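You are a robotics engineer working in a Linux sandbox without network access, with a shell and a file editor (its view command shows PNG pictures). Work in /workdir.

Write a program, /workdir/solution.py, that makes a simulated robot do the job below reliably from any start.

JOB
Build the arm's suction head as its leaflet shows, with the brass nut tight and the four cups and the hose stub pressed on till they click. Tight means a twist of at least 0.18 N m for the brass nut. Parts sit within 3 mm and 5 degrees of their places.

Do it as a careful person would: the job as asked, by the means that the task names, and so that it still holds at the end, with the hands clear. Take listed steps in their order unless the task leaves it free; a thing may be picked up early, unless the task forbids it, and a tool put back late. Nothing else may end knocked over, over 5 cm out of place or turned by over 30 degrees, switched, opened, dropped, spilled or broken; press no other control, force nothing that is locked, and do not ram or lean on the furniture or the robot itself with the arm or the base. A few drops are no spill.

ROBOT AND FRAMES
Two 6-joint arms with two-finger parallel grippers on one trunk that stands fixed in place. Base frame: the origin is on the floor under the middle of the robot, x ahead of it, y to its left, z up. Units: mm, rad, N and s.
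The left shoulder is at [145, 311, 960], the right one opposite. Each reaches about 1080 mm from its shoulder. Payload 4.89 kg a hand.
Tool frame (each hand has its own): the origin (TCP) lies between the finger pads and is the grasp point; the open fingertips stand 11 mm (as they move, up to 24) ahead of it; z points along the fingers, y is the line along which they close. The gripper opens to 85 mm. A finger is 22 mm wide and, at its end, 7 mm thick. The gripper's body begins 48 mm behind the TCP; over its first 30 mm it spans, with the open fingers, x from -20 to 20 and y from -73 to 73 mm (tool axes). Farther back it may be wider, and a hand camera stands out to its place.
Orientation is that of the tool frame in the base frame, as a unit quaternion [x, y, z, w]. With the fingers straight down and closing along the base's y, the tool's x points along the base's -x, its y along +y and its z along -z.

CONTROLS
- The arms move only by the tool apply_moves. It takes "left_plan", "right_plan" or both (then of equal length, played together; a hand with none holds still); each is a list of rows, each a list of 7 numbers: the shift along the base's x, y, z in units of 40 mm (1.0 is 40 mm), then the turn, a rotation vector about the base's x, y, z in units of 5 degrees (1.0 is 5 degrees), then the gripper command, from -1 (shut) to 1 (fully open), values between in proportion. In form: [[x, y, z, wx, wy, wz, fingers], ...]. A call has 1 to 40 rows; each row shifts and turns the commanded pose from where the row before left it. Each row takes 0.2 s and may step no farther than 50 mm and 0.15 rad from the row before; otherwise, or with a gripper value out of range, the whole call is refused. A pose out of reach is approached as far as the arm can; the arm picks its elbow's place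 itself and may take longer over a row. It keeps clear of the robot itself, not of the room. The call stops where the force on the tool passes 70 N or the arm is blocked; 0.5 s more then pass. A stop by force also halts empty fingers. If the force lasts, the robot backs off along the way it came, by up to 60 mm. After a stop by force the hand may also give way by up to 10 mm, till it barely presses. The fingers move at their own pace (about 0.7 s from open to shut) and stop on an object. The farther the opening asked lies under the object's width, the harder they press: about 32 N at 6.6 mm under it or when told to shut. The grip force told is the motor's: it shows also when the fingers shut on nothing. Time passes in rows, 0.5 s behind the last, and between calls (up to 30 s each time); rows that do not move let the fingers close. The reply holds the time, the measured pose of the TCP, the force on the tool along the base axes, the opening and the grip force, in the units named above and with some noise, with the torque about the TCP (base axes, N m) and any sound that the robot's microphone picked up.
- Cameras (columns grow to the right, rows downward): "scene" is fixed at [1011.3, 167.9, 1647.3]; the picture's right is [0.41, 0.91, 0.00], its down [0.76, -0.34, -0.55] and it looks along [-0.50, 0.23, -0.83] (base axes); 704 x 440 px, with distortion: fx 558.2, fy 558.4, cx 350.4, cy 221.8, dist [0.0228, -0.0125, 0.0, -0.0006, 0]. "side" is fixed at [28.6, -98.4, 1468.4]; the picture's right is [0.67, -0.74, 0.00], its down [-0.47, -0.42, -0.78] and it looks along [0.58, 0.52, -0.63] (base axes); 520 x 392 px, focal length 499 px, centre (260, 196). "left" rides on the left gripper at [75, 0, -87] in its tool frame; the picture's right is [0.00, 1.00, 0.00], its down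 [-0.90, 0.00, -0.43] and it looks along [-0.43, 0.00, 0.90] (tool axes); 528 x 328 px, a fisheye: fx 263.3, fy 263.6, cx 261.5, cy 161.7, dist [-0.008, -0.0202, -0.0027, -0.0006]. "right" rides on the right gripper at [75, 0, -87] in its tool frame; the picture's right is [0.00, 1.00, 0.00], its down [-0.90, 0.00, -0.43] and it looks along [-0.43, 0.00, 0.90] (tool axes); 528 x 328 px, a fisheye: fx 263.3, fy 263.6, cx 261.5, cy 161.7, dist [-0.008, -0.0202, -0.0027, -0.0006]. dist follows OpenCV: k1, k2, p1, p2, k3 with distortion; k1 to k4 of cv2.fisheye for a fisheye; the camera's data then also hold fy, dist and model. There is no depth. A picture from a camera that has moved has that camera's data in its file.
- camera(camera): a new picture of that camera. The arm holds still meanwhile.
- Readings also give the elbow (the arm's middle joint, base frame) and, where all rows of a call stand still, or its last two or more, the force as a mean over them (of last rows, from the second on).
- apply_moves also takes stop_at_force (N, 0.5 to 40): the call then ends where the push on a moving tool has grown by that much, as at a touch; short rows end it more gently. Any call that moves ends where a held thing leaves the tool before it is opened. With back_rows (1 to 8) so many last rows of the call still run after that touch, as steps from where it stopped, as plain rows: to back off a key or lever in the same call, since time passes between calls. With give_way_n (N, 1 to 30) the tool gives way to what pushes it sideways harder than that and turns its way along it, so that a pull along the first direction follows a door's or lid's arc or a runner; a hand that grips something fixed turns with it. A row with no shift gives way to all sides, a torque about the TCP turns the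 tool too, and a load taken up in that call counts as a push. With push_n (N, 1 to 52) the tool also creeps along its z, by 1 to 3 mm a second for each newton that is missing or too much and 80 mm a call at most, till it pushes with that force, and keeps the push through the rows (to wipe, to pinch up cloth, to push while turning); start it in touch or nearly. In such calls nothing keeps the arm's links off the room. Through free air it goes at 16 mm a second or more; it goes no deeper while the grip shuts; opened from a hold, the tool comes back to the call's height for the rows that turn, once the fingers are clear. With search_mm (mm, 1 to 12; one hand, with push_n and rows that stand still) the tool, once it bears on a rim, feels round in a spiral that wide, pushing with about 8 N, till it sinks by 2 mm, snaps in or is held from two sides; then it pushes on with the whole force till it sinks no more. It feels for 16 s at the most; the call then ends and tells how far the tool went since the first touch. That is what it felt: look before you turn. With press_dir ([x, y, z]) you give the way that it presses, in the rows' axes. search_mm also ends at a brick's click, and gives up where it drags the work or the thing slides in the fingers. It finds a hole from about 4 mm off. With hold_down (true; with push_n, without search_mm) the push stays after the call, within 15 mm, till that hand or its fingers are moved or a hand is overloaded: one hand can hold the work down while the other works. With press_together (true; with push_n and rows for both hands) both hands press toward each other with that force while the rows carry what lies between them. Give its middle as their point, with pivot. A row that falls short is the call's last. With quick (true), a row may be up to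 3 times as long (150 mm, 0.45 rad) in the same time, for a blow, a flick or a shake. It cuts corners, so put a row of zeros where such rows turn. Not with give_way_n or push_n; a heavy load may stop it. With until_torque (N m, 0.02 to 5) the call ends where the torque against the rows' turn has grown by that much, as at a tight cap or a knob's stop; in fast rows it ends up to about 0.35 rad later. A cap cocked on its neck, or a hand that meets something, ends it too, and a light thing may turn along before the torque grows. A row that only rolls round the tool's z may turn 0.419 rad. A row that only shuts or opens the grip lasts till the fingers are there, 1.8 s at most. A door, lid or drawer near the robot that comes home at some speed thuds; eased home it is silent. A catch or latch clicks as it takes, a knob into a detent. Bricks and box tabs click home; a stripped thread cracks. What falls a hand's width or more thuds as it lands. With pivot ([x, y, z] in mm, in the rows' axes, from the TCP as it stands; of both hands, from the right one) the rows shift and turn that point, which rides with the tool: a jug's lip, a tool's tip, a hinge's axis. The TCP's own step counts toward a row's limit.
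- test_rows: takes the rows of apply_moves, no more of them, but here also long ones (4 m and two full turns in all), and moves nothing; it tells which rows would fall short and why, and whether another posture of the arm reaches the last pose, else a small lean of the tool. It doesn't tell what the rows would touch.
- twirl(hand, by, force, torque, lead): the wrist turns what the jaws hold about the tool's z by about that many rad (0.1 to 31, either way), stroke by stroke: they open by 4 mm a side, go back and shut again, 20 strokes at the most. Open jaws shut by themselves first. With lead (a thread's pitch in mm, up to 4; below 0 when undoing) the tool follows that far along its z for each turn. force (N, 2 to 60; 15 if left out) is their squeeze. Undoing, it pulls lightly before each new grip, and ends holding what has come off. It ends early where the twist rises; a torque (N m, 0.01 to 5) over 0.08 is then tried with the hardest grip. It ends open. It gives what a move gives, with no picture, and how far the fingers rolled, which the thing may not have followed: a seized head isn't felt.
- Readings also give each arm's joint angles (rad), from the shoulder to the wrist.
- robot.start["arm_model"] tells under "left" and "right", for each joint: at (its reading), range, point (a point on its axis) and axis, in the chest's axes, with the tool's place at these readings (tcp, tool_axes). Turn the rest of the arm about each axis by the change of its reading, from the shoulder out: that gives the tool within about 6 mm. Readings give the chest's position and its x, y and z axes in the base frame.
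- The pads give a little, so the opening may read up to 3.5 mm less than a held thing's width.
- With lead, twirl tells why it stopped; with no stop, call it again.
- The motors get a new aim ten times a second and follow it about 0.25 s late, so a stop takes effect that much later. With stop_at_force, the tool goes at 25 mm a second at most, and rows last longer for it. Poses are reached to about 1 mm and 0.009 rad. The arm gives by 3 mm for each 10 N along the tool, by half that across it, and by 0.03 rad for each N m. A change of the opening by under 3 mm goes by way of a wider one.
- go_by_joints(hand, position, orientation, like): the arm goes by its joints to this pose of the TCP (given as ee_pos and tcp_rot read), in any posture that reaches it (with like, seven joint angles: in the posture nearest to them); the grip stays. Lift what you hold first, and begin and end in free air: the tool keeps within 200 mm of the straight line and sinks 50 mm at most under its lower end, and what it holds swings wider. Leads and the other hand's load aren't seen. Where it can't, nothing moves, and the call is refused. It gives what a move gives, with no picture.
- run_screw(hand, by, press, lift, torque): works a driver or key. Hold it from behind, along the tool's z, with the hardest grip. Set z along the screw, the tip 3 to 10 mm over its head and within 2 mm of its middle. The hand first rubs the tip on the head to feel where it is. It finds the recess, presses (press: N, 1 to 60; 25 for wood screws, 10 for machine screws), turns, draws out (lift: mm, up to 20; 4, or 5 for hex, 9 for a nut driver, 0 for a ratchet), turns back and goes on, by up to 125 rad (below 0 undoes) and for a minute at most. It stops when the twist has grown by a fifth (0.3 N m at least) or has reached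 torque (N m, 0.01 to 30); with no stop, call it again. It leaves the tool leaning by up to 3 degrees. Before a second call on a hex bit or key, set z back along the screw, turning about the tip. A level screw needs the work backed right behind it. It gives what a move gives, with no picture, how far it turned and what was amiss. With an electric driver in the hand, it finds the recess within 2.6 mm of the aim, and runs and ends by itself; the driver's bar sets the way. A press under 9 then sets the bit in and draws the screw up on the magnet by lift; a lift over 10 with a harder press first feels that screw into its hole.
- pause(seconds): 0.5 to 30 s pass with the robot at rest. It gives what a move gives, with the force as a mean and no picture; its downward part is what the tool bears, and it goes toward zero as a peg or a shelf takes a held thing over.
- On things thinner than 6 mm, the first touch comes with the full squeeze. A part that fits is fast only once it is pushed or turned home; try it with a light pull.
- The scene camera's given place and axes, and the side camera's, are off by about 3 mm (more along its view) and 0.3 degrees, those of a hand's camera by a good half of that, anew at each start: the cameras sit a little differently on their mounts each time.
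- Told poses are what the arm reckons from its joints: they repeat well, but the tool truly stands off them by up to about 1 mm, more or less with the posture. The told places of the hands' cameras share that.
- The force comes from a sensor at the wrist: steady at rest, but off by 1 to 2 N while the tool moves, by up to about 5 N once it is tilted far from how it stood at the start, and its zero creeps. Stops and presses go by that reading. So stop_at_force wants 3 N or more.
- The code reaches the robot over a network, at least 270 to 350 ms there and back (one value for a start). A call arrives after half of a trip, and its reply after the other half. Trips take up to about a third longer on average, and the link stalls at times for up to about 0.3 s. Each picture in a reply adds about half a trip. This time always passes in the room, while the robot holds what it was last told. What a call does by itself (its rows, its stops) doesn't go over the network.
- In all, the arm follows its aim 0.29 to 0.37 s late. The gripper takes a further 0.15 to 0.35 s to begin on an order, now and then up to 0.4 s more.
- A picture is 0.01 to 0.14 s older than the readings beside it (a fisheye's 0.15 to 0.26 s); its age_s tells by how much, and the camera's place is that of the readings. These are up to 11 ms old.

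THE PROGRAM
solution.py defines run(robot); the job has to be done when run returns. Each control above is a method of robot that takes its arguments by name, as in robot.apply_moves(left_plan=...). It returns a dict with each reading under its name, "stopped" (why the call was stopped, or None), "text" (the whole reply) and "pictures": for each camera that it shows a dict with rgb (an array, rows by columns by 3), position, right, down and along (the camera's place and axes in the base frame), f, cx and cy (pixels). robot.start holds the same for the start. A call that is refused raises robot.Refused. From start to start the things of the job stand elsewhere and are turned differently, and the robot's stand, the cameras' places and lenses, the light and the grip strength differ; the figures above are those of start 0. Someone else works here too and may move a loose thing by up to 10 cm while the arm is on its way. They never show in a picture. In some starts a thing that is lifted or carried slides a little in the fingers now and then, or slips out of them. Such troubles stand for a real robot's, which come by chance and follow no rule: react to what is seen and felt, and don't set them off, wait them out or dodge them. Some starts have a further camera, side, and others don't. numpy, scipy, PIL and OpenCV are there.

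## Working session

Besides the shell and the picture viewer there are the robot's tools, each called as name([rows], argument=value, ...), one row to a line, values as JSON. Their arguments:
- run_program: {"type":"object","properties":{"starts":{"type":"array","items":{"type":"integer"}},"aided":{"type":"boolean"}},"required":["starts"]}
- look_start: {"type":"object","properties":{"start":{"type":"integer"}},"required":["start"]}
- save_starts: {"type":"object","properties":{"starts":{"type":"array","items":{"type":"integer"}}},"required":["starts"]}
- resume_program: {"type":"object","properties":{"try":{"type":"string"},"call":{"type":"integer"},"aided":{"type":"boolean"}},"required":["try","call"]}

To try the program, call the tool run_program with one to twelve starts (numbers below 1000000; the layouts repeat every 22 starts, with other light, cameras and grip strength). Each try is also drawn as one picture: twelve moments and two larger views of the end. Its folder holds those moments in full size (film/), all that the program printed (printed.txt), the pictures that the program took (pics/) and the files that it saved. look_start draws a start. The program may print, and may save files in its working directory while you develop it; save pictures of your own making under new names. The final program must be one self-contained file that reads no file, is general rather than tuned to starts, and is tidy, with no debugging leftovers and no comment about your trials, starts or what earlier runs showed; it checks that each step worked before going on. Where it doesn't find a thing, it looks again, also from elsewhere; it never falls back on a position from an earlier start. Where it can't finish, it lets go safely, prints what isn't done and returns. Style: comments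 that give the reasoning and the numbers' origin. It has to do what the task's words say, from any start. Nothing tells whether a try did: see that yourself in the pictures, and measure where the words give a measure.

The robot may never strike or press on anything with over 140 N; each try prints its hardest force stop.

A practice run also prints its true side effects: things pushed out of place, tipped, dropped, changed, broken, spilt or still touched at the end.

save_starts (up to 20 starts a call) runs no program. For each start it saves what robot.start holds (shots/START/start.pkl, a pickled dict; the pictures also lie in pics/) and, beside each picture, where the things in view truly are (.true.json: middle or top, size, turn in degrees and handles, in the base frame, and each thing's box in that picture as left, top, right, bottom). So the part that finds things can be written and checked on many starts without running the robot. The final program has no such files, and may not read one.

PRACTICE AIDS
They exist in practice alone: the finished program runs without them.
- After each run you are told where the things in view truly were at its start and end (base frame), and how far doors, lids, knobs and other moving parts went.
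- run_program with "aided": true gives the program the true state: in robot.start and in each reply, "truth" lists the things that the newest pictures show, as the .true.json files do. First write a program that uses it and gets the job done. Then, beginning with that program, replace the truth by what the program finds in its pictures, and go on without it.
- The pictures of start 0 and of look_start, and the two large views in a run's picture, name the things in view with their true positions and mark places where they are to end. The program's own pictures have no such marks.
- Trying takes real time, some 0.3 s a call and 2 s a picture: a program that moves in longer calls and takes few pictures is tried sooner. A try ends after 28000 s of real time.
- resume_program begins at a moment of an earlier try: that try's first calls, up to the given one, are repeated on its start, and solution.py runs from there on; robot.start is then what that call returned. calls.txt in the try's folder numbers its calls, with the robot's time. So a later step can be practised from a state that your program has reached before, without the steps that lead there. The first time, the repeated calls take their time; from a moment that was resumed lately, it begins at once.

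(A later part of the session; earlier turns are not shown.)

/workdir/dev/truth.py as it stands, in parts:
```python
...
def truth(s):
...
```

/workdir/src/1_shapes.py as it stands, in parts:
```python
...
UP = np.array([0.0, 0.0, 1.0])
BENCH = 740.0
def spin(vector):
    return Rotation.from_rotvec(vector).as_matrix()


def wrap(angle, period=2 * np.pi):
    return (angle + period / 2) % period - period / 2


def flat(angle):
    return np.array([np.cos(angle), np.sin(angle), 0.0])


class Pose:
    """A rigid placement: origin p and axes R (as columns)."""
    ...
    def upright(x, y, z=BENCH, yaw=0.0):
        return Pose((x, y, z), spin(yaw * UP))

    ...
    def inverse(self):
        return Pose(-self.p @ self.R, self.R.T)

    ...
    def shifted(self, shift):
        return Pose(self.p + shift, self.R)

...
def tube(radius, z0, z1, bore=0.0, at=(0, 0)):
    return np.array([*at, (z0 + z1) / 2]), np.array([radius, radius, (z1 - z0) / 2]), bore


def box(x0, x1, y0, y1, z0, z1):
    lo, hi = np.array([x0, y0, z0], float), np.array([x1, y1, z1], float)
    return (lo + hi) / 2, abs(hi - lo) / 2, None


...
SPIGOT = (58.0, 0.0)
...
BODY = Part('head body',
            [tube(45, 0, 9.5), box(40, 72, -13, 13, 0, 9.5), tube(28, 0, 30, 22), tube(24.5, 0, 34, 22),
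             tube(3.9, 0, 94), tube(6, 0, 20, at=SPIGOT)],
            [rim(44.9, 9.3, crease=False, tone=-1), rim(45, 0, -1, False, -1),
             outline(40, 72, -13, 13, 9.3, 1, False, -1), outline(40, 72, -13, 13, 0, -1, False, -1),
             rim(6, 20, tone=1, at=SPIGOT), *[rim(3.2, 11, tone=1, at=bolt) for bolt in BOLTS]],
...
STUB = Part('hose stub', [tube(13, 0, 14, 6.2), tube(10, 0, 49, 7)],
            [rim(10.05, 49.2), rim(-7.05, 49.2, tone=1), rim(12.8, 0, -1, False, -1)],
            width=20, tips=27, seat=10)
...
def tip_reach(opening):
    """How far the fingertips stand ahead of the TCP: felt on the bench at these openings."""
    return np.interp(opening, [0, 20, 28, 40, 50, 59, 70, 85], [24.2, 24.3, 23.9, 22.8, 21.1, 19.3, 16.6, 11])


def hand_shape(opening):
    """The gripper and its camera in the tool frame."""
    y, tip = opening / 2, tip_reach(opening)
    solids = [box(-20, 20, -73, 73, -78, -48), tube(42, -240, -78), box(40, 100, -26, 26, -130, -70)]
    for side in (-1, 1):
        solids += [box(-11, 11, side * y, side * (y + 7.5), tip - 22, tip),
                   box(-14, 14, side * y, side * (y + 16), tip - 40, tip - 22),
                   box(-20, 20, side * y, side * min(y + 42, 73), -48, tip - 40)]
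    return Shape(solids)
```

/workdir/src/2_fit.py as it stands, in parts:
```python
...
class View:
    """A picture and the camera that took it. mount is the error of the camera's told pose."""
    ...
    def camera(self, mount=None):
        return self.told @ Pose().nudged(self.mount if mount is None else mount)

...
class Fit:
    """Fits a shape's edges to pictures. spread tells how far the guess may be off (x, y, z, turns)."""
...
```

```bash
cd /workdir; cat src/2_fit.py; cat dev/explib.py dev/truth.py dev/dbg.py dev/t1.py
```

```text
# ---------------------------------------------------------------- seeing

class View:
    """A picture and the camera that took it. mount is the error of the camera's told pose."""

    def __init__(self, picture, mount=np.zeros(6)):
        self.lens = picture
        self.rgb = picture['rgb'].astype(np.float32)
        u, _, vt = np.linalg.svd(np.column_stack([picture[k] for k in ('right', 'down', 'along')]))
        self.told = Pose(picture['position'], u @ vt)
        self.mount = mount
        self.hidden_by = []

    def camera(self, mount=None):
        return self.told @ Pose().nudged(self.mount if mount is None else mount)

    def project(self, points, mount=None):
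        lens = self.lens
        x, y, z = np.moveaxis(self.camera(mount).into(points), -1, 0)
        k = np.append(lens.get('dist', []), np.zeros(5))
        if lens.get('model') == 'fisheye':
            r = np.hypot(x, y) + 1e-9
            t = np.minimum(np.arctan2(r, z), 1.4)
            scale = t * np.polyval([k[3], k[2], k[1], k[0], 1], t * t) / r
            x, y = x * scale, y * scale
        else:
            x, y = x / np.maximum(z, 1), y / np.maximum(z, 1)
            r2 = np.minimum(x * x + y * y, 1.5)
            scale = np.polyval([k[4], k[1], k[0], 1], r2)
            x, y = (x * scale + 2 * k[2] * x * y + k[3] * (r2 + 2 * x * x),
                    y * scale + 2 * k[3] * x * y + k[2] * (r2 + 2 * y * y))
        return np.stack([lens['f'] * x + lens['cx'], lens.get('fy', lens['f']) * y + lens['cy']], -1)

    def in_frame(self, pixels, margin=3):
        size = np.array(self.rgb.shape[1::-1])
        return np.all((pixels > margin) & (pixels < size - 1 - margin), axis=-1)

    def sees(self, points, shapes, margin):
        """Which points have a free line of sight past shapes, a list of (shape, pose)."""
        sight = self.camera().p - points
        sight /= np.linalg.norm(sight, axis=1, keepdims=True)
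        steps = np.r_[1:20:1.5, 20:110:3]
        marched = points[:, None] + steps[None, :, None] * sight[:, None]
        free = np.ones(len(points), bool)
        for shape, pose in shapes:
            free &= np.all(shape.distance(pose.into(marched)) > np.minimum(margin, 0.1 * steps - 0.3), axis=1)
        return free


def visible_edges(view, shape, pose, others):
    """The rows of shape.edges that should show as an edge in this view."""
    rows = shape.edges
    points = pose.out(rows[:, :3])
    sight = pose.into(view.camera().p) - rows[:, :3]
    sight /= np.linalg.norm(sight, axis=1, keepdims=True)
    wall, face = np.sum(sight * rows[:, 3:6], axis=1), sight[:, 2] * rows[:, 6]
    shows = np.where(face > 0, (rows[:, 7] > 0) | (wall < 0), wall > 0.15) & view.in_frame(view.project(points))
    rows, points = rows[shows], points[shows]
    return rows[view.sees(points, [(shape, pose)], 0.3) & view.sees(points, others + view.hidden_by, 1.2)]


class Trace:
    """How strong an edge the picture has at each offset across each expected edge point."""
    STEP = 0.25

    def __init__(self, view, rows, pose, reach):
        self.view, self.points = view, rows[:, :3]
        self.pixels = view.project(pose.out(self.points))
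        along = view.project(pose.out(self.points + 0.1 * np.cross(UP, rows[:, 3:6]))) - self.pixels
        along /= np.linalg.norm(along, axis=1, keepdims=True)
        self.normals = along[:, ::-1] * [1, -1]
        outward = view.project(pose.out(self.points + 0.1 * rows[:, 3:6])) - self.pixels
        self.normals *= np.sign(np.sum(outward * self.normals, axis=1))[:, None]
        offsets = np.arange(-reach - 3, reach + 3.01, self.STEP)
        line = self.pixels[:, None] + offsets[None, :, None] * self.normals[:, None]
        profile = 0
        for aside in (-1, 0, 1):
            at = (line + aside * along[:, None]).astype(np.float32)
            profile = profile + cv2.remap(view.rgb, at[..., 0], at[..., 1], cv2.INTER_CUBIC,
                                          borderMode=cv2.BORDER_REPLICATE) / 3
        drop = profile[:, :-8] - profile[:, 8:]
        self.offsets = offsets[4:-4]
        self.strength = np.linalg.norm(drop, axis=2) * (drop.sum(axis=2) * rows[:, 8:9] >= 0)

    def support(self, shifts):
        """Summed edge evidence if the whole outline lay shifted by so many pixels."""
        index = np.rint((self.normals @ shifts.T - self.offsets[0]) / self.STEP).astype(int)
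        found = np.take_along_axis(self.strength, np.clip(index, 0, len(self.offsets) - 1), axis=1)
        return np.sum(found / (found + 25), axis=0)

    def peaks(self, reach):
        """Sub-pixel place of the strongest edge near each point, and whether there is one."""
        s = self.strength
        crest = (s >= np.roll(s, 1, axis=1)) & (s >= np.roll(s, -1, axis=1)) & (abs(self.offsets) <= reach)
        weighted = np.sqrt(s) * crest * np.exp(-0.5 * (self.offsets / reach) ** 2)
        best = np.argmax(weighted, axis=1)
        top = s[np.arange(len(s)), best] * (weighted.max(axis=1) > 0)
        near = abs(self.offsets - self.offsets[best][:, None]) <= 1.5
        weights = np.clip(s - 0.65 * top[:, None], 0, None) * near + 1e-9 * near
        offsets = weights @ self.offsets / weights.sum(axis=1)
        return self.pixels + offsets[:, None] * self.normals, top > 9


STANDING = np.array([30, 30, 1e-3, 1e-6, 1e-6, 0.3])
MOUNT_SPREAD = np.array([1.5, 1.5, 2.5, 0.003, 0.003, 0.003])


class Fit:
    """Fits a shape's edges to pictures. spread tells how far the guess may be off (x, y, z, turns)."""

    def __init__(self, views, shape, guess, spread=STANDING, others=(), reach=4.0, calibrate=False):
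        others, mount = list(others), views[0].mount
        origin = np.append(np.zeros(6), mount if calibrate else [])
        spread = np.append(spread, MOUNT_SPREAD if calibrate else [])
        state = origin.copy()
        self.pose, self.mount, self.share, self.count, self.error = guess, mount, 0.0, 0, np.full(6, np.inf)
        edges = [(view, visible_edges(view, shape, guess, others)) for view in views]
        edges = [(view, rows) for view, rows in edges if len(rows)]
        if sum(len(rows) for _, rows in edges) < 12:
            return
        state[:2] = self.slide(*edges[0], guess, reach) * (spread[:2] > 0.1)
        for band in (3.0, 2.0, 1.5, 1.2):
            if band == 2.0:
                edges = [(view, visible_edges(view, shape, self.pose, others)) for view, _ in edges]
                edges = [(view, rows) for view, rows in edges if len(rows)]
                if not edges:
                    return
            traces = [Trace(view, rows, guess.nudged(state[:6]), band) for view, rows in edges]
            peaks = [trace.peaks(band) for trace in traces]
            found = np.concatenate([ok for _, ok in peaks])

            def misses(s):
                pose, m = guess.nudged(s[:6]), s[6:] if calibrate else None
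                return np.concatenate([np.sum((t.view.project(pose.out(t.points), m) - at) * t.normals, axis=1)
                                       for t, (at, _) in zip(traces, peaks)])

            small = np.tile([1e-3] * 3 + [1e-5] * 3, 2)
            miss = misses(state)
            slope = np.column_stack([(misses(state + h * e) - miss) / h for h, e in zip(small, np.eye(len(state)))])
            step = np.zeros(len(state))
            for _ in range(5):
                # Neighbouring edge points err alike, so each counts as good to about 1 px only.
                weights = found / (1 + ((miss + slope @ step) / (0.3 * band)) ** 2)
                normal = (slope.T * weights) @ slope + np.diag(spread ** -2.0)
                step = -np.linalg.solve(normal, slope.T @ (weights * miss) + state / spread ** 2)
            state += step
            self.pose = guess.nudged(state[:6])
            if calibrate:
                self.mount = state[6:].copy()
                for view in views:
                    view.mount = self.mount
        self.count = len(found)
        self.share = np.mean(found & (abs(miss + slope @ step) < 0.7))
        self.error = np.sqrt(np.diag(np.linalg.inv(normal)))[:6]

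    @staticmethod
    def slide(view, rows, guess, reach):
        """The level shift, up to reach mm, at which the outline finds the most edge."""
        middle = guess.out(rows[:, :3].mean(axis=0))
        per_mm = view.project(middle + np.eye(3)[:2]) - view.project(middle)
        scale = np.linalg.norm(per_mm, axis=1).max()
        ticks = np.linspace(-reach, reach, 2 * int(reach * scale / 0.7) + 1)
        shifts = np.stack(np.meshgrid(ticks, ticks), -1).reshape(-1, 2)
        support = Trace(view, rows, guess, np.ceil(1.42 * reach * scale)).support(shifts @ per_mm)
        return shifts[np.argmax(support * (1 - 0.05 * np.sum(shifts ** 2, axis=1) / reach ** 2))]

    def __repr__(self):
        return (f'{self.pose.p.round(2)} yaw {np.degrees(self.pose.yaw):.1f} tilt {np.degrees(self.pose.tilt):.1f} '
                f'share {self.share:.2f}/{self.count} err {self.error[:3].round(2)}')
import numpy as np, cv2, pickle
from scipy.spatial.transform import Rotation as Rot
CAMP=np.array([75.,0,-87])
def down(yaw):
    "tool straight down; its x axis (camera side) points along azimuth yaw (deg)"
    a=np.radians(yaw); x=np.array([np.cos(a),np.sin(a),0]); z=np.array([0,0,-1.]); 
    return Rot.from_matrix(np.stack([x,np.cross(z,x),z],1))
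class X:
    def __init__(s,robot):
        s.robot=robot; s.r=dict(robot.start); s.g={'left':1.0,'right':1.0}; s.n=0; s.shots=[]
    def up(s,r):
        s.r={**s.r,**r}; return r
    def pose(s,h):
        return np.array(s.r[h+'_ee_pos']),Rot.from_quat(s.r[h+'_tcp_rot'])
    def move(s,h,p,R=None,g=None,step=40,hold=0,**kw):
        if g is not None: s.g[h]=g
        p0,R0=s.pose(h)
        if R is None: R=R0
        d=np.array(p)-p0; w=(R*R0.inv()).as_rotvec()
        n=int(max(1,np.ceil(np.linalg.norm(d)/step),np.ceil(np.linalg.norm(w)/0.13)))
        rows=[list(d/n/40)+list(np.degrees(w)/n/5)+[s.g[h]]]*n+[[0]*6+[s.g[h]]]*hold
        return s.up(s.robot.apply_moves(**{h+'_plan':rows},**kw))
    def shot(s,h,tag=''):
        r=s.up(s.robot.camera(camera=h))
        d=dict(r['pictures'][h]); d['tag']=tag; d['hand']=h
        if h in('left','right'):
            d['tcp']=s.r[h+'_ee_pos']; d['q']=s.r[h+'_tcp_rot']; d['width']=s.r[h+'_width']; d['joints']=s.r[h+'_joint angles']; d['text']=r['text']
        d['truth']=r.get('truth')
        s.shots.append(d); return d
    def save(s,name='shots.pkl'):
        pickle.dump(s.shots,open(name,'wb'))
    def camlook(s,h,pos,along,dn,tag=''):
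        along=np.array(along,float); along/=np.linalg.norm(along)
        dn=np.array(dn,float); dn-=along*(dn@along); dn/=np.linalg.norm(dn)
        Cw=np.stack([np.cross(dn,along),dn,along],1)
        Ct=np.array([[0,1,0],[-0.902,0,-0.4318],[-0.4318,0,0.902]]).T
        R=Rot.from_matrix(Cw@Ct.T)
        s.move(h,np.array(pos)-R.apply(CAMP),R,hold=2)
        return s.shot(h,tag)
import json,numpy as np
NAMES={'head body':'body','impeller':'imp','pleated filter':'fil','seal ring':'seal','filter cover':'cover','nozzle cross':'cross','light ring':'light','brass nut':'nut','suction cup':'cup','hose stub':'stub','suction head leaflet':'leaf'}
def truth(s):
    T={}
    for ss in (s,s%22,s%22+22):
      for c in ['scene','left','right','side']:
        try: t=json.load(open(f'/workdir/shots/{ss}/pics/000_{c}.true.json'))
        except Exception: continue
        for o in t['things']:
            if o['name'] in NAMES:
                p=np.array(o['centre'][:2]); n=NAMES[o['name']]
                if n=='body':
                    a=np.radians(o['yaw']); p=p-13.5*np.array([np.cos(a),np.sin(a)])
                T[(n,tuple(o['centre']))]=(n,p,o['yaw'])
    return list(T.values())
import cv2,numpy as np
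def overlay(view,items,out=None,sc=3,box=None,others=()):
    im=(255*(view.rgb[:,:,::-1]/255.)**0.65).astype(np.uint8); U=[]
    for shape,pose in items:
        oth=[o for o in items if o[0] is not shape or o[1] is not pose]+list(others)
        rows=visible_edges(view,shape,pose,oth); U.append(view.project(pose.out(rows[:,:3])))
    if box is None:
        A=np.vstack(U); m=(A.min(0)+A.max(0))/2 if len(A) else (260,160); box=(int(m[0]-100),int(m[1]-100),200,200)
    o=cv2.warpAffine(im,np.array([[sc,0,-box[0]*sc],[0,sc,-box[1]*sc]],float),(box[2]*sc,box[3]*sc),flags=cv2.INTER_CUBIC)
    for i,u in enumerate(U):
        for p in u: cv2.circle(o,(int(round((p[0]-box[0])*sc)),int(round((p[1]-box[1])*sc))),1,[(0,255,0),(0,0,255),(255,255,0),(255,0,255),(0,255,255)][i%5],-1)
    if out: cv2.imwrite(out,o)
    return o
def tile(ims,cols,out):
    ims=list(ims)
    while len(ims)%cols: ims.append(ims[0]*0)
    cv2.imwrite(out,np.vstack([np.hstack(ims[i:i+cols]) for i in range(0,len(ims),cols)]))
import pickle,time
for f in ('src/1_shapes.py','src/2_fit.py','dev/dbg.py'): exec(open(f).read())
S=pickle.load(open('runs/006_start0/shots.pkl','rb'))
V=[View(d) for d in S]
t=time.time()
g=Pose.upright(522.5,446.5,yaw=np.radians(90))
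for v in V[:6]: print(Fit([v],BODY,g))
f=Fit(V[:6],BODY,g,calibrate=True); print(f,f.mount.round(4),time.time()-t)
for v in V: v.mount=f.mount
for v in V[:6]+[V[21]]: print(Fit([v],BODY,g))
ims=[overlay(V[i],[(BODY,f.pose)]) for i in (0,1,3)]
for k,(p,x,y,a) in enumerate([(IMPELLER,703,461,0),(FILTER,791,464,0),(NUT,787,375,0),(LIGHT,629,352,0),(CUP,495,351,0),(SEAL,413,452,0),(CROSS,316,596,-95),(COVER,685,586,0),(STUB,796,663,0)]):
    for j in range(3):
        r=Fit([V[6+3*k+j]],p,Pose.upright(x,y,yaw=np.radians(a))); print(p.name,r)
    if p in (CROSS,SEAL,CUP): ims.append(overlay(V[6+3*k+2],[(p,r.pose)]))
tile(ims,3,'dev/a.png')
```

View /workdir/start0/pics/000_scene.png

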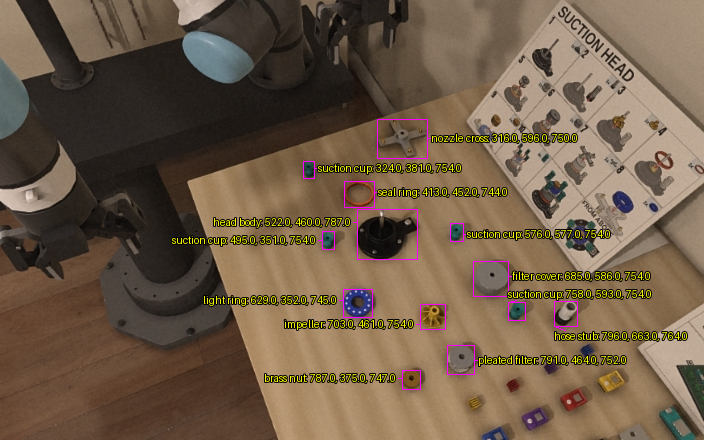

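```bash
cd /workdir; ls start0/pics runs/006_start0 runs/006_start0/pics | head -80; cat shots/0/pics/000_scene.true.json | head -c 3000; cat solution.py | tail -40
```

```text
runs/006_start0:
calls.txt
film
film.png
pics
printed.txt
shots.pkl
solution.py

runs/006_start0/pics:
000_left.json
000_left.png
000_right.json
000_right.png
000_scene.json
000_scene.png
000_side.json
000_side.png
005_left.json
005_left.png
008_left.json
008_left.png
011_left.json
011_left.png
013_left.json
013_left.png
017_left.json
017_left.png
020_left.json
020_left.png
026_left.json
026_left.png
030_left.json
030_left.png
032_left.json
032_left.png
037_left.json
037_left.png
041_left.json
041_left.png
043_left.json
043_left.png
048_left.json
048_left.png
052_left.json
052_left.png
054_left.json
054_left.png
059_left.json
059_left.png
063_left.json
063_left.png
065_left.json
065_left.png
070_left.json
070_left.png
074_left.json
074_left.png
076_left.json
076_left.png
081_left.json
081_left.png
085_left.json
085_left.png
087_left.json
087_left.png
092_left.json
092_left.png
096_left.json
096_left.png
098_left.json
098_left.png
103_left.json
103_left.png
107_left.json
107_left.png
109_left.json
109_left.png
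114_left.json
114_left.png
{"time_s": 0.0, "things": [{"name": "head body", "centre": [522.0, 460.0, 787.0], "size": [117.0, 90.0, 94.0], "yaw": 92.0, "tilt": 0, "foot_top_z": [740.0, 834.0], "box": [357, 209, 417, 259]}, {"name": "impeller", "centre": [703.0, 461.0, 754.0], "size": [42.0, 42.0, 28.0], "yaw": 33.0, "tilt": 0, "foot_top_z": [740.0, 768.0], "box": [420, 304, 445, 329]}, {"name": "pleated filter", "centre": [791.0, 464.0, 752.0], "size": [40.0, 40.0, 24.0], "yaw": -141.0, "tilt": 0, "foot_top_z": [740.0, 764.0], "box": [447, 345, 474, 374]}, {"name": "seal ring", "centre": [413.0, 452.0, 744.0], "size": [59.0, 59.0, 8.0], "yaw": 1.0, "tilt": 0, "foot_top_z": [740.0, 748.0], "box": [344, 181, 374, 207]}, {"name": "filter cover", "centre": [685.0, 586.0, 754.0], "size": [56.0, 56.0, 28.0], "yaw": 51.0, "tilt": 0, "foot_top_z": [740.0, 768.0], "box": [473, 261, 508, 296]}, {"name": "nozzle cross", "centre": [316.0, 596.0, 750.0], "size": [106.0, 106.0, 20.0], "yaw": -95.0, "tilt": 0, "foot_top_z": [740.0, 760.0], "box": [377, 119, 427, 158]}, {"name": "light ring", "centre": [629.0, 352.0, 745.0], "size": [50.0, 50.0, 11.0], "yaw": 165.0, "tilt": 0, "foot_top_z": [740.0, 751.0], "box": [343, 289, 372, 317]}, {"name": "brass nut", "centre": [787.0, 375.0, 747.0], "size": [29.0, 29.0, 14.0], "yaw": 80.0, "tilt": 0, "foot_top_z": [740.0, 754.0], "box": [402, 370, 420, 389]}, {"name": "suction cup", "centre": [495.0, 351.0, 754.0], "size": [21.0, 21.0, 29.0], "yaw": 9.0, "tilt": 0, "foot_top_z": [740.0, 769.0], "box": [322, 231, 334, 249]}, {"name": "suction cup", "centre": [324.0, 381.0, 754.0], "size": [21.0, 21.0, 29.0], "yaw": -80.0, "tilt": 0, "foot_top_z": [740.0, 769.0], "box": [303, 161, 314, 178]}, {"name": "suction cup", "centre": [758.0, 593.0, 754.0],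 "size": [21.0, 21.0, 29.0], "yaw": -58.0, "tilt": 0, "foot_top_z": [740.0, 769.0], "box": [508, 302, 525, 320]}, {"name": "suction cup", "centre": [576.0, 577.0, 754.0], "size": [21.0, 21.0, 29.0], "yaw": -73.0, "tilt": 0, "foot_top_z": [740.0, 769.0], "box": [450, 223, 463, 241]}, {"name": "hose stub", "centre": [796.0, 663.0, 764.0], "size": [26.0, 26.0, 49.0], "yaw": -29.0, "tilt": 0, "foot_top_z": [740.0, 789.0], "box": [554, 301, 577, 326]}]}        p0,R0=s.pose(h)
        if R is None: R=R0
        d=np.array(p)-p0; w=(R*R0.inv()).as_rotvec()
        n=int(max(1,np.ceil(np.linalg.norm(d)/step),np.ceil(np.linalg.norm(w)/0.13)))
        rows=[list(d/n/40)+list(np.degrees(w)/n/5)+[s.g[h]]]*n+[[0]*6+[s.g[h]]]*hold
        return s.up(s.robot.apply_moves(**{h+'_plan':rows},**kw))
    def shot(s,h,tag=''):
        r=s.up(s.robot.camera(camera=h))
        d=dict(r['pictures'][h]); d['tag']=tag; d['hand']=h
        if h in('left','right'):
            d['tcp']=s.r[h+'_ee_pos']; d['q']=s.r[h+'_tcp_rot']; d['width']=s.r[h+'_width']; d['joints']=s.r[h+'_joint angles']; d['text']=r['text']
        d['truth']=r.get('truth')
        s.shots.append(d); return d
    def save(s,name='shots.pkl'):
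        pickle.dump(s.shots,open(name,'wb'))
    def camlook(s,h,pos,along,dn,tag=''):
        along=np.array(along,float); along/=np.linalg.norm(along)
        dn=np.array(dn,float); dn-=along*(dn@along); dn/=np.linalg.norm(dn)
        Cw=np.stack([np.cross(dn,along),dn,along],1)
        Ct=np.array([[0,1,0],[-0.902,0,-0.4318],[-0.4318,0,0.902]]).T
        R=Rot.from_matrix(Cw@Ct.T)
        s.move(h,np.array(pos)-R.apply(CAMP),R,hold=2)
        return s.shot(h,tag)
def run(robot):
    x=X(robot); h='left'
    cmd=np.array(robot.start[h+'_ee_pos'])
    def rows(rs,t='',**kw):
        nonlocal cmd
        r=x.up(robot.apply_moves(left_plan=rs,**kw)); cmd=cmd+np.array(rs)[:,:3].sum(0)*40
        print(t,cmd.round(1),(np.array(r[h+'_ee_pos'])-cmd).round(1),r[h+'_tcp_rot'],r[h+'_joint angles'])
    def go(d,n,t='',**kw): rows([list(np.array(d)/40/n)+[0,0,0,1]]*n,t,**kw)
    go(np.array([650,480,900])-cmd,12)
    for i in range(3): go([0,0,-20],2,'dn'); go([0,0,20],2,'up')
    for i in range(12): go([0,0,-1],1,'dn1')
    for i in range(4): go([0,0,-5],5,'dn5 saf',stop_at_force=5)
    for i in range(4): go([0,0,-5],25,'dn5 slow')
    for i in range(12): go([0.25,0,0],1,'x')
    for i in range(12): go([0,0.25,0],1,'y')
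    for i in range(12): rows([[0,0,0,0,0,0.02,1]],'yaw')
    for i in range(12): rows([[0,0,0,0.02,0,0,1]],'rx')
```

```bash
cd /workdir; cat > dev/reach.py <<'E'
import sys; sys.path.insert(0,'dev')
from truth import *
L=np.array([60,420]);R=np.array([60,-420])
for s in range(22):
    T=truth(s); U=[]
    for t in T:
        if not any(u[0]==t[0] and np.linalg.norm(u[1]-t[1])<4 for u in U): U.append(t)
    b=[t for t in U if t[0]=='body'][0]; lf=[t for t in U if t[0]=='leaf']
    out=[]
    for n,p,y in U:
        if n in('leaf','body'): continue
        dl,dr=np.linalg.norm(p-L),np.linalg.norm(p-R)
        if dr>890: out.append(f'{n}:{dl:.0f}/{dr:.0f}')
    m=''
    if lf:
        c=lf[0][1]; a=np.radians(lf[0][2]); 
        m=f'leaf {c} {lf[0][2]}'
    print(s,'body',b[1].round(),f'{np.linalg.norm(b[1]-L):.0f}/{np.linalg.norm(b[1]-R):.0f}',m,out if len(out)<12 else 'all', 'minR',min(np.linalg.norm(t[1]-R) for t in U).round(),'minL',min(np.linalg.norm(t[1]-L) for t in U).round())
E
python dev/reach.py; python - <<'E'
import pickle
s=pickle.load(open('/workdir/shots/0/start.pkl','rb'))
print(s.keys()); print(s['arm_model']['left']); print({k:v for k,v in s['pictures']['left'].items() if k!='rgb'})
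E
```

```text
0 body [522. 447.] 463/982 leaf [541. 841.] 0.0 ['imp:644/1091', 'fil:732/1147', 'seal:354/941', 'cover:647/1184', 'cross:311/1048', 'light:573/959', 'nut:728/1077', 'cup:719/1230', 'cup:539/1123', 'stub:775/1309'] minR 843.0 minL 267.0
1 body [ 924. -135.] 1026/910 leaf [959. 160.] -45.0 ['stub:904/903'] minR 548.0 minL 599.0
2 body [785. -52.] 865/813 leaf [928. 196.] -46.0 ['fil:1001/934', 'stub:758/901'] minR 518.0 minL 564.0
3 body [778. -67.] 868/800  ['fil:789/932', 'light:1026/1022', 'cup:1018/944'] minR 613.0 minL 609.0
4 body [ 693. -116.] 829/702 leaf [889. 160.] -45.0 ['cup:1053/942'] minR 554.0 minL 569.0
5 body [847.  25.] 880/904 leaf [959. 302.] -45.0 ['imp:758/926', 'fil:892/999', 'cross:624/941', 'nut:980/892', 'cup:771/992', 'stub:1007/993'] minR 677.0 minL 532.0
6 body [815. -54.] 892/839 leaf [995. 195.] -45.0 ['fil:1020/987', 'cross:759/894', 'cup:1035/941', 'cup:914/946', 'cup:862/936'] minR 566.0 minL 698.0
7 body [671. 458.] 612/1070 leaf [614. 699.] 0.0 ['fil:807/1173', 'seal:618/900', 'cross:427/1028', 'light:770/1088', 'nut:490/919', 'cup:744/1152', 'cup:345/901', 'cup:591/939', 'stub:677/966'] minR 733.0 minL 345.0
8 body [ 630. -272.] 896/589 leaf [840. 136.] -48.0 ['stub:1088/922'] minR 443.0 minL 621.0
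9 body [803. -84.] 898/815 leaf [924. 195.] -45.0 ['nut:849/904', 'stub:1009/964'] minR 558.0 minL 552.0
10 body [605. 458.] 547/1033 leaf [615. 792.] 0.0 ['imp:457/1105', 'fil:792/1279', 'cover:686/1043', 'cross:416/973', 'light:712/1229', 'nut:835/1347', 'cup:490/920', 'cup:716/1147', 'cup:555/1159', 'stub:759/1107'] minR 832.0 minL 311.0
11 body [ 718. -297.] 974/669  ['fil:987/949', 'light:759/899', 'cup:1022/920', 'stub:850/923'] minR 601.0 minL 543.0
12 body [678. 569.] 636/1167 leaf [712. 779.] 1.0 all minR 900.0 minL 308.0
13 body [739. -55.] 829/771 leaf [971. 236.] -45.0 ['cover:779/932', 'cross:648/910', 'light:905/941', 'cup:953/1012', 'cup:1023/933'] minR 644.0 minL 567.0
14 body [775. -50.] 856/805  ['seal:856/938', 'nut:986/980', 'cup:786/937', 'cup:974/908', 'stub:1058/1029'] minR 636.0 minL 636.0
15 body [855. -29.] 913/886 leaf [1021.  239.] -46.0 ['imp:1074/1023', 'cross:764/934', 'light:1006/1040', 'cup:873/941'] minR 712.0 minL 593.0
16 body [761. -50.] 844/793 leaf [924. 197.] -45.0 ['nut:825/929', 'cup:964/911', 'stub:1030/978'] minR 591.0 minL 571.0
17 body [781. -55.] 863/808 leaf [924. 201.] -43.0 ['cover:989/955', 'nut:1060/932'] minR 597.0 minL 552.0
18 body [727. -40.] 811/768  ['fil:940/899', 'cover:774/915', 'cross:665/979', 'light:892/957', 'nut:1017/909', 'cup:853/1014', 'cup:685/892', 'stub:967/1011'] minR 637.0 minL 559.0
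19 body [750. -70.] 846/774  ['nut:874/916', 'stub:828/931'] minR 569.0 minL 545.0
20 body [ 457. -174.] 714/467 leaf [930. 123.] -47.0 [] minR 467.0 minL 511.0
21 body [749. 450.] 690/1109 leaf [667. 716.] 0.0 ['fil:765/1027', 'seal:400/918', 'cross:431/1051', 'light:573/918', 'cup:335/1005', 'cup:634/969', 'cup:556/990', 'cup:618/1130', 'stub:535/1048'] minR 793.0 minL 335.0
dict_keys(['stopped', 'text', 't', 'left_ee_pos', 'left_tcp_rot', 'left_contact_force', 'left_ft_torque', 'left_width', 'left_finger_force', 'left_joint angles', 'left_elbow', 'right_ee_pos', 'right_tcp_rot', 'right_contact_force', 'right_ft_torque', 'right_width', 'right_finger_force', 'right_joint angles', 'right_elbow', 'chest position', 'chest axes', 'pictures', 'arm_model'])
{'at': [-0.66026, -0.55135, 0.0, 2.20034, 1.65143, 1.57115, -0.66148], 'range': [[-2.96706, 2.96706], [-1.65806, 1.95477], [0.0, 0.0], [0.03491, 2.86234], [-1.15192, 4.76475], [-2.96706, 2.96706], [-3.05433, 3.05433]], 'point': [[60.0, 420.0, 0.0], [144.6, 311.0, 0.0], [144.6, 311.0, 0.0], [-111.6, 277.9, 362.0], [197.1, 517.6, 331.4], [275.0, 417.3, 331.4], [354.2, 478.8, 231.7]], 'axis': [[0.0, 0.0, -1.0], [-0.6133, 0.7899, 0.0], [0.0, 0.0, 0.0], [-0.6133, 0.7899, 0.0], [0.6133, -0.7899, 0.0], [0.7899, 0.6133, 0.0025], [-0.0018, -0.0019, 1.0]], 'slides': [False, False, False, False, False, False, False], 'tcp': [354.4, 479.1, 89.6], 'tool_axes': [[-1.0, 0.0013, -0.0018], [0.0013, 1.0, 0.0019], [0.0018, 0.0019, -1.0]]}
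{'position': array([ 280.2,  478.4, 1137.2]), 'right': array([1.4e-03, 1.0e+00, 4.0e-04]), 'down': array([ 0.9014, -0.0015,  0.4329]), 'along': array([ 4.329e-01, -3.000e-04, -9.014e-01]), 'f': 263.3, 'cx': 261.5, 'cy': 161.7, 'fy': 263.6, 'dist': array([-0.008 , -0.0202, -0.0027, -0.0006]), 'model': 'fisheye', 'age_s': 0.175}
```

```bash
cd /workdir; cat > src/4_arm.py <<'E'


# ---------------------------------------------------------------- moving

DOWN = np.diag([1.0, -1.0, -1.0])
CAMERA = Pose((75, 0, -87.8), spin([0, -0.4456, 0]) @ spin([0, 0, np.pi / 2]))
TRAVEL = BENCH + 180


def tool(p, yaw, lean=np.zeros(3)):
    """Fingers down with the camera on the side of yaw, then leant by a level rotation vector."""
    return Pose(p, spin(lean) @ spin(yaw * UP) @ DOWN)


def yaw_and_lean(pose):
    axis = np.cross(-UP, pose.R[:, 2])
    lean = axis / np.sinc(np.arcsin(min(np.linalg.norm(axis), 1)) / np.pi)
    return Pose(R=spin(-lean) @ pose.R).yaw, lean


class Arm:
    UPPER_AND_FORE, ASIDE, AHEAD, HAND = 817.0, 134.0, 100.0, 242.0

    def __init__(self, robot, name):
        self.robot, self.name = robot, name
        self.side = 1 if name == 'left' else -1
        self.shoulder = np.add(robot.start['chest position'], robot.start['arm_model'][name]['point'][0])
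        self.offset, self.mount, self.asked = np.zeros(3), np.zeros(6), 85.0
        self.read(robot.start)

    def read(self, reply):
        self.reply = reply
        self.told = Pose(reply[f'{self.name}_ee_pos'], Rotation.from_quat(reply[f'{self.name}_tcp_rot']).as_matrix())
        self.opening = reply[f'{self.name}_width']
        self.force = np.array(reply[f'{self.name}_contact_force'])
        return reply

    @property
    def pose(self):
        return self.told.shifted(self.offset)

    def distance(self, p):
        return np.hypot(*(p - self.shoulder)[:2])

    def heading(self, p):
        """The bearing of the arm's plane when the tool is at p."""
        x, y, _ = p - self.shoulder
        return np.arctan2(y, x) + self.side * np.arcsin(min(self.ASIDE / np.hypot(x, y), 1))

    def roll(self, p, yaw):
        """The last joint's angle: zero with the camera toward the shoulder."""
        return wrap(yaw - self.heading(p) - np.pi)

    def slack(self, p, lean=0.0):
        """How much of the arm's length is left with the tool at p, leaning outward."""
        out = np.sqrt(max(self.distance(p) ** 2 - self.ASIDE ** 2, 0))
        out -= self.HAND * np.sin(lean) + self.AHEAD * np.cos(lean)
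        up = p[2] - self.shoulder[2] + self.HAND * np.cos(lean) - self.AHEAD * np.sin(lean)
        return self.UPPER_AND_FORE - np.hypot(out, up)

    def rows(self, start, goal, step):
        (yaw0, lean0), (yaw1, lean1) = yaw_and_lean(start), yaw_and_lean(goal)
        turn = self.heading(goal.p) + self.roll(goal.p, yaw1) - self.heading(start.p) - self.roll(start.p, yaw0)
        count = int(np.ceil(max(np.linalg.norm(goal.p - start.p) / step,
                                np.hypot(turn, np.linalg.norm(lean1 - lean0)) / 0.14, 1)))
        poses = [tool(start.p + t * (goal.p - start.p), yaw0 + t * turn, lean0 + t * (lean1 - lean0))
                 for t in np.linspace(0, 1, count + 1)]
        return [[*(b.p - a.p) / 40, *Rotation.from_matrix(b.R @ a.R.T).as_rotvec(degrees=True) / 5]
                for a, b in zip(poses, poses[1:])]

    def play(self, rows, **options):
        plan = [[*map(float, row), self.asked / 42.5 - 1] for row in rows]
        for first in range(0, len(plan), 40):
            self.read(self.robot.apply_moves(**{f'{self.name}_plan': plan[first:first + 40]}, **options))
            if self.reply['stopped']:
                break
        return self.reply

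    def go(self, *goals, step=45.0, settle=0, **options):
        poses = [self.pose, *goals]
        rows = [row for a, b in zip(poses, poses[1:]) for row in self.rows(a, b, step)]
        return self.play(rows + [np.zeros(6)] * settle, **options)

    def grip(self, opening):
        self.asked = float(np.clip(opening, 0, 85))
        self.play([np.zeros(6)] * 2)
        return self.opening

    def look(self):
        view = View(self.robot.camera(camera=self.name)['pictures'][self.name], self.mount)
        self.offset = (view.told @ CAMERA.inverse()).p - self.told.p
        view.tool = view.told @ CAMERA.inverse()
        view.hidden_by = [(hand_shape(self.opening), view.tool)]
        return view
E
cat > dev/build.py <<'E'
import sys,glob
files=sys.argv[1:]
open('/workdir/solution.py','w').write(''.join(open('/workdir/'+f).read() for f in files))
E
python - <<'E'
for f in ('src/1_shapes.py','src/2_fit.py','src/4_arm.py'): exec(open('/workdir/'+f).read())
print(CAMERA.R.round(3))
import pickle
S=pickle.load(open('/workdir/runs/006_start0/shots.pkl','rb'))
for d in S[:6]:
    v=View(d); t=v.told@CAMERA.inverse(); print(t.p-d['tcp'], Rotation.from_matrix(t.R@Rotation.from_quat(d['q']).as_matrix().T).as_rotvec().round(4), yaw_and_lean(t))
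print(hand_shape(30).distance(np.array([[75,0,-87.8],[50,0,-40.]])))
E
```

```text
[[ 0.    -0.902 -0.431]
 [ 1.     0.     0.   ]
 [ 0.    -0.431  0.902]]
[ 0.884936   -0.60812799 -0.16517014] [-0.0021 -0.0004  0.0013] (np.float64(-3.1342379950681614), array([ 0.00388299, -0.00441575,  0.        ]))
[ 0.92139369 -0.84503725  0.21940743] [-0.0001 -0.0002  0.0009] (np.float64(3.1404533550114824), array([-0.004096  , -0.00024424,  0.        ]))
[ 0.96841666 -0.6736848  -0.01306869] [-0.0014 -0.0005 -0.001 ] (np.float64(2.3591222401532144), array([ 0.00232134, -0.00205415,  0.        ]))
[ 1.10297584 -0.60556483  0.13480418] [-0.002  -0.0021 -0.0001] (np.float64(1.5707425013407874), array([ 0.00221244, -0.00349344,  0.        ]))
[ 1.01132916 -0.68342544  0.0979121 ] [-0.002  -0.0001  0.    ] (np.float64(-2.3556584940216894), array([ 0.00062846, -0.00121655,  0.        ]))
[ 1.14542111 -0.6963924  -0.08211236] [-0.0039 -0.0007  0.0001] (np.float64(-1.5679085846587122), array([-0.00109379, -0.00070584,  0.        ]))
[-17.8  30. ]
```

```bash
cd /workdir; python - <<'E'
s=open('src/1_shapes.py').read()
s=s.replace('''    """The gripper and its camera in the tool frame."""''','''    """The gripper in the tool frame."""''').replace(", tube(42, -240, -78), box(40, 100, -26, 26, -130, -70)]",", tube(42, -240, -78)]")
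open('src/1_shapes.py','w').write(s)
E
cat > dev/test1.py <<'E'

import pickle, time
SHOTS=[]
def look(arm,tag):
    v=arm.look(); SHOTS.append(dict(v.lens,tag=tag,width=arm.opening,force=arm.force)); pickle.dump(SHOTS,open('shots.pkl','wb')); return v
def say(arm,t):
    r=arm.reply; n=arm.name
    print(f"{t:14s} t={r['t']:.1f} p={arm.pose.p.round(2)} F={arm.force} T={r[n+'_ft_torque']} w={arm.opening} ff={r[n+'_finger_force']} stop={r['stopped']} sound={r.get('sound')}")
def pick(arm,part,xy,pyaw=0,yaw=np.pi,ask=0):
    arm.asked=min(part.width+16,85)
    zh=BENCH+part.height+8+tip_reach(arm.asked)
    arm.go(tool((*arm.pose.p[:2],TRAVEL),yaw_and_lean(arm.pose)[0]),tool((*xy,TRAVEL),yaw),tool((*xy,zh),yaw),settle=2)
    f=Fit([look(arm,'hover '+part.name)],part,Pose.upright(*xy,yaw=pyaw),reach=6); print(part.name,f)
    arm.go(tool((*f.pose.p[:2],BENCH+part.tips+tip_reach(part.width)),yaw),stop_at_force=6,step=10); say(arm,'down')
    arm.grip(ask); say(arm,'grip')
    v=look(arm,'grip '+part.name); f=Fit([v],part,f.pose,reach=2); print(f)
    held=v.tool.inverse()@f.pose; print('held',held.p.round(2))
    arm.go(tool((*arm.pose.p[:2],TRAVEL),yaw)); say(arm,'lift')
    return held
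def hover(arm,part,held,body,at,z,yaw):
    xy=body.out([*at,0])[:2]
    zt=BENCH+z+held.p[2]
    arm.go(tool((*xy,TRAVEL),yaw),tool((*xy,zt),yaw),settle=2); say(arm,'over')
    v=look(arm,'over '+part.name)
    h=Fit([v],part,v.tool@held,spread=np.array([2,2,.1,1e-3,1e-3,.1]),reach=2,others=[(BODY,body)]); print('held',h,(v.tool.inverse()@h.pose).p.round(2))
    h2=Fit([v],part,v.tool@held,spread=np.array([2,2,2,.1,.1,.1]),reach=2,others=[(BODY,body)]); print('held6',h2,(v.tool.inverse()@h2.pose).p.round(2))
    b=Fit([v],BODY,body,others=[(part,h.pose)],reach=2); print('body',b)
    d=b.pose.out([*at,0])-h.pose.p; d[2]=0; print('corr',d)
    return d,b.pose,h.pose
def run(robot):
    T={}
    for o in robot.start['truth']['things'] if isinstance(robot.start['truth'],dict) else robot.start['truth']:
        T.setdefault(o['name'],[]).append(o)
    arm=Arm(robot,'left')
    o=T['head body'][0]; a=np.radians(o['yaw']); body=Pose.upright(*(np.array(o['centre'])-13.5*flat(a))[:2],yaw=a)
    V=[]
    for yaw,z,back in((180,900,0),(90,900,0),(90,870,-60),(315,900,0),(315,960,40),(250,870,-60),(250,865,0)):
        yaw=np.radians(yaw)
        arm.go(tool((*(body.p+back*flat(yaw))[:2],z),yaw),settle=2); V.append(look(arm,'cal'))
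    f=Fit(V,BODY,body,calibrate=True); arm.mount=f.mount; body=f.pose; print(f,f.mount.round(4))
    for v in V: print(Fit([v],BODY,body))
    held=pick(arm,STUB,T['hose stub'][0]['centre'][:2])
    yaw=body.yaw
    d,body,hp=hover(arm,STUB,held,body,SPIGOT,26,yaw)
    arm.go(arm.pose.shifted(d-3*UP)); say(arm,'corr')
    for i in range(14):
        arm.go(arm.pose.shifted(-1.3*UP),settle=2); say(arm,'dn'); print(arm.reply['text'][-200:] if i==0 else '')
        if arm.force[2]>45: break
    look(arm,'in')
    arm.grip(32); arm.go(arm.pose.shifted(40*UP),settle=2); say(arm,'up')
    v=look(arm,'done'); print(Fit([v],BODY,body)); print(Fit([v],STUB,body@Pose((58,0,10)),spread=np.array([2,2,2,.01,.01,.01])))
E
python dev/build.py src/1_shapes.py src/2_fit.py src/4_arm.py dev/test1.py
```

```text
(no output)
```

run_program(starts=[0], aided=true)

```text
start 0: the program ran to its end; ended at 71 s after 41 calls; force stops 0; side effects: none; picture: runs/009_start0/film.png
truly, at the start (base frame, mm): head body middle [522.0, 460.0, 787.0], turned 92.0 degrees; impeller middle [703.0, 461.0, 754.0], turned 33.0 degrees; pleated filter middle [791.0, 464.0, 752.0], turned -141.0 degrees; seal ring middle [413.0, 452.0, 744.0], turned 1.0 degrees; filter cover middle [685.0, 586.0, 754.0], turned 51.0 degrees; nozzle cross middle [316.0, 596.0, 750.0], turned -95.0 degrees; light ring middle [629.0, 352.0, 745.0], turned 165.0 degrees; brass nut middle [787.0, 375.0, 747.0], turned 80.0 degrees; suction cup middle [495.0, 351.0, 754.0], turned 9.0 degrees; suction cup middle [324.0, 381.0, 754.0], turned -80.0 degrees; suction cup middle [758.0, 593.0, 754.0], turned -58.0 degrees; suction cup middle [576.0, 577.0, 754.0], turned -73.0 degrees; hose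 stub middle [796.0, 663.0, 764.0], turned -29.0 degrees
truly, at the end (base frame, mm): head body middle [523.0, 461.0, 787.0], turned 92.0 degrees; impeller middle [703.0, 461.0, 754.0], turned 33.0 degrees; pleated filter middle [791.0, 464.0, 752.0], turned -141.0 degrees; seal ring middle [413.0, 452.0, 744.0], turned 1.0 degrees; filter cover middle [685.0, 586.0, 754.0], turned 51.0 degrees; nozzle cross middle [316.0, 596.0, 750.0], turned -95.0 degrees; light ring middle [629.0, 352.0, 745.0], turned 165.0 degrees; brass nut middle [787.0, 375.0, 747.0], turned 80.0 degrees; suction cup middle [495.0, 351.0, 754.0], turned 9.0 degrees; suction cup middle [324.0, 381.0, 754.0], turned -80.0 degrees; suction cup middle [758.0, 593.0, 754.0], turned -58.0 degrees; suction cup middle [576.0, 577.0, 754.0], turned -73.0 degrees; hose stub middle [521.0, 505.0, 774.0], turned -117.0 degrees; suction head leaflet middle [541.0, 841.0, 873.0], turned 0.0 degrees; red heat sink middle [862.0, 520.0, 748.0], turned 0.0 degrees; yellow heat sink middle [862.0, 448.0, 748.0], turned 0.0 degrees
58] [-5.000e-02  5.100e-01  5.013e+01]
body [524.97 446.24 740.  ] yaw 91.6 tilt 0.0 share 0.79/33 err [0.35 0.19 0.  ]
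corr [-0.43610499  1.18877953  0.        ]
corr           t=43.2 p=[522.82 504.62 813.04] F=[ 0.4 -0.2  0.3] T=[0.02, 0.04, 0.0] w=19.2 ff=31.8 stop=None sound=None
dn             t=44.8 p=[523.02 504.42 811.64] F=[-0.1 -0.1  0.5] T=[0.0, -0.02, 0.0] w=19.2 ff=31.4 stop=None sound=None
]
right_elbow: [201.9, -331.0, 1350.2]
left joints allow a turn about the tool's z of: [1.047, -5.061]
chest position: [0.0, 0.0, 959.8]
chest axes: [[1.0, 0.0, 0.0], [0.0, 1.0, 0.0], [0.0, 0.0, 1.0]]
dn             t=46.4 p=[522.82 504.42 810.84] F=[ 0.  -0.2  0.6] T=[0.02, -0.01, 0.0] w=19.2 ff=31.6 stop=None sound=None

dn             t=48.0 p=[522.82 504.32 809.14] F=[ 0.  -0.3  0.1] T=[0.02, -0.01, -0.02] w=19.2 ff=31.3 stop=None sound=None

dn             t=49.6 p=[522.82 504.42 807.84] F=[-0.1  0.   0.5] T=[-0.03, 0.01, -0.01] w=19.2 ff=31.6 stop=None sound=None

dn             t=51.2 p=[522.82 504.52 806.84] F=[ 0.1 -0.3  0.5] T=[0.03, 0.0, 0.0] w=19.2 ff=32.0 stop=None sound=None

dn             t=52.9 p=[522.92 504.22 805.44] F=[-0.4 -0.2  0.6] T=[0.0, -0.02, -0.03] w=19.2 ff=31.9 stop=None sound=None

dn             t=54.5 p=[522.82 504.42 804.24] F=[ 0.5 -0.2  0.5] T=[-0.02, 0.06, -0.01] w=19.2 ff=31.8 stop=None sound=None

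dn             t=56.1 p=[522.92 504.22 802.74] F=[ 0.3 -0.2  0.3] T=[0.02, 0.06, 0.02] w=19.2 ff=31.4 stop=None sound=None

dn             t=57.7 p=[522.72 504.02 801.64] F=[ 0.  -0.1 -0.4] T=[0.02, 0.01, 0.0] w=19.2 ff=31.8 stop=None sound=None

dn             t=59.3 p=[522.72 504.02 801.24] F=[0.3 0.  3. ] T=[-0.02, 0.1, 0.02] w=19.2 ff=31.9 stop=None sound=None

dn             t=60.9 p=[522.42 504.12 800.34] F=[-0.7 -0.8  3.9] T=[0.09, 0.09, -0.01] w=19.2 ff=31.9 stop=None sound=None

dn             t=62.5 p=[522.52 504.32 800.44] F=[-1.7 -2.7  8.9] T=[-0.02, 0.15, -0.01] w=19.2 ff=31.5 stop=None sound=None

dn             t=64.2 p=[522.52 504.32 800.34] F=[-1.4 -1.  11.2] T=[0.03, 0.15, -0.04] w=19.2 ff=31.8 stop=None sound=None

dn             t=65.8 p=[522.62 504.42 800.34] F=[-2.9 -3.2 13.9] T=[-0.04, 0.16, -0.03] w=19.2 ff=31.8 stop=None sound=None

up             t=70.1 p=[522.71 504.9  834.45] F=[0.4 0.1 0.4] T=[-0.01, 0.04, -0.01] w=31.6 ff=0.0 stop=None sound=None
[525.02 446.6  740.  ] yaw 92.6 tilt 0.0 share 0.50/76 err [0.43 0.2  0.  ]
[522.8  505.05 750.72] yaw 91.6 tilt 0.1 share 0.78/85 err [0.47 0.8  0.93]
```

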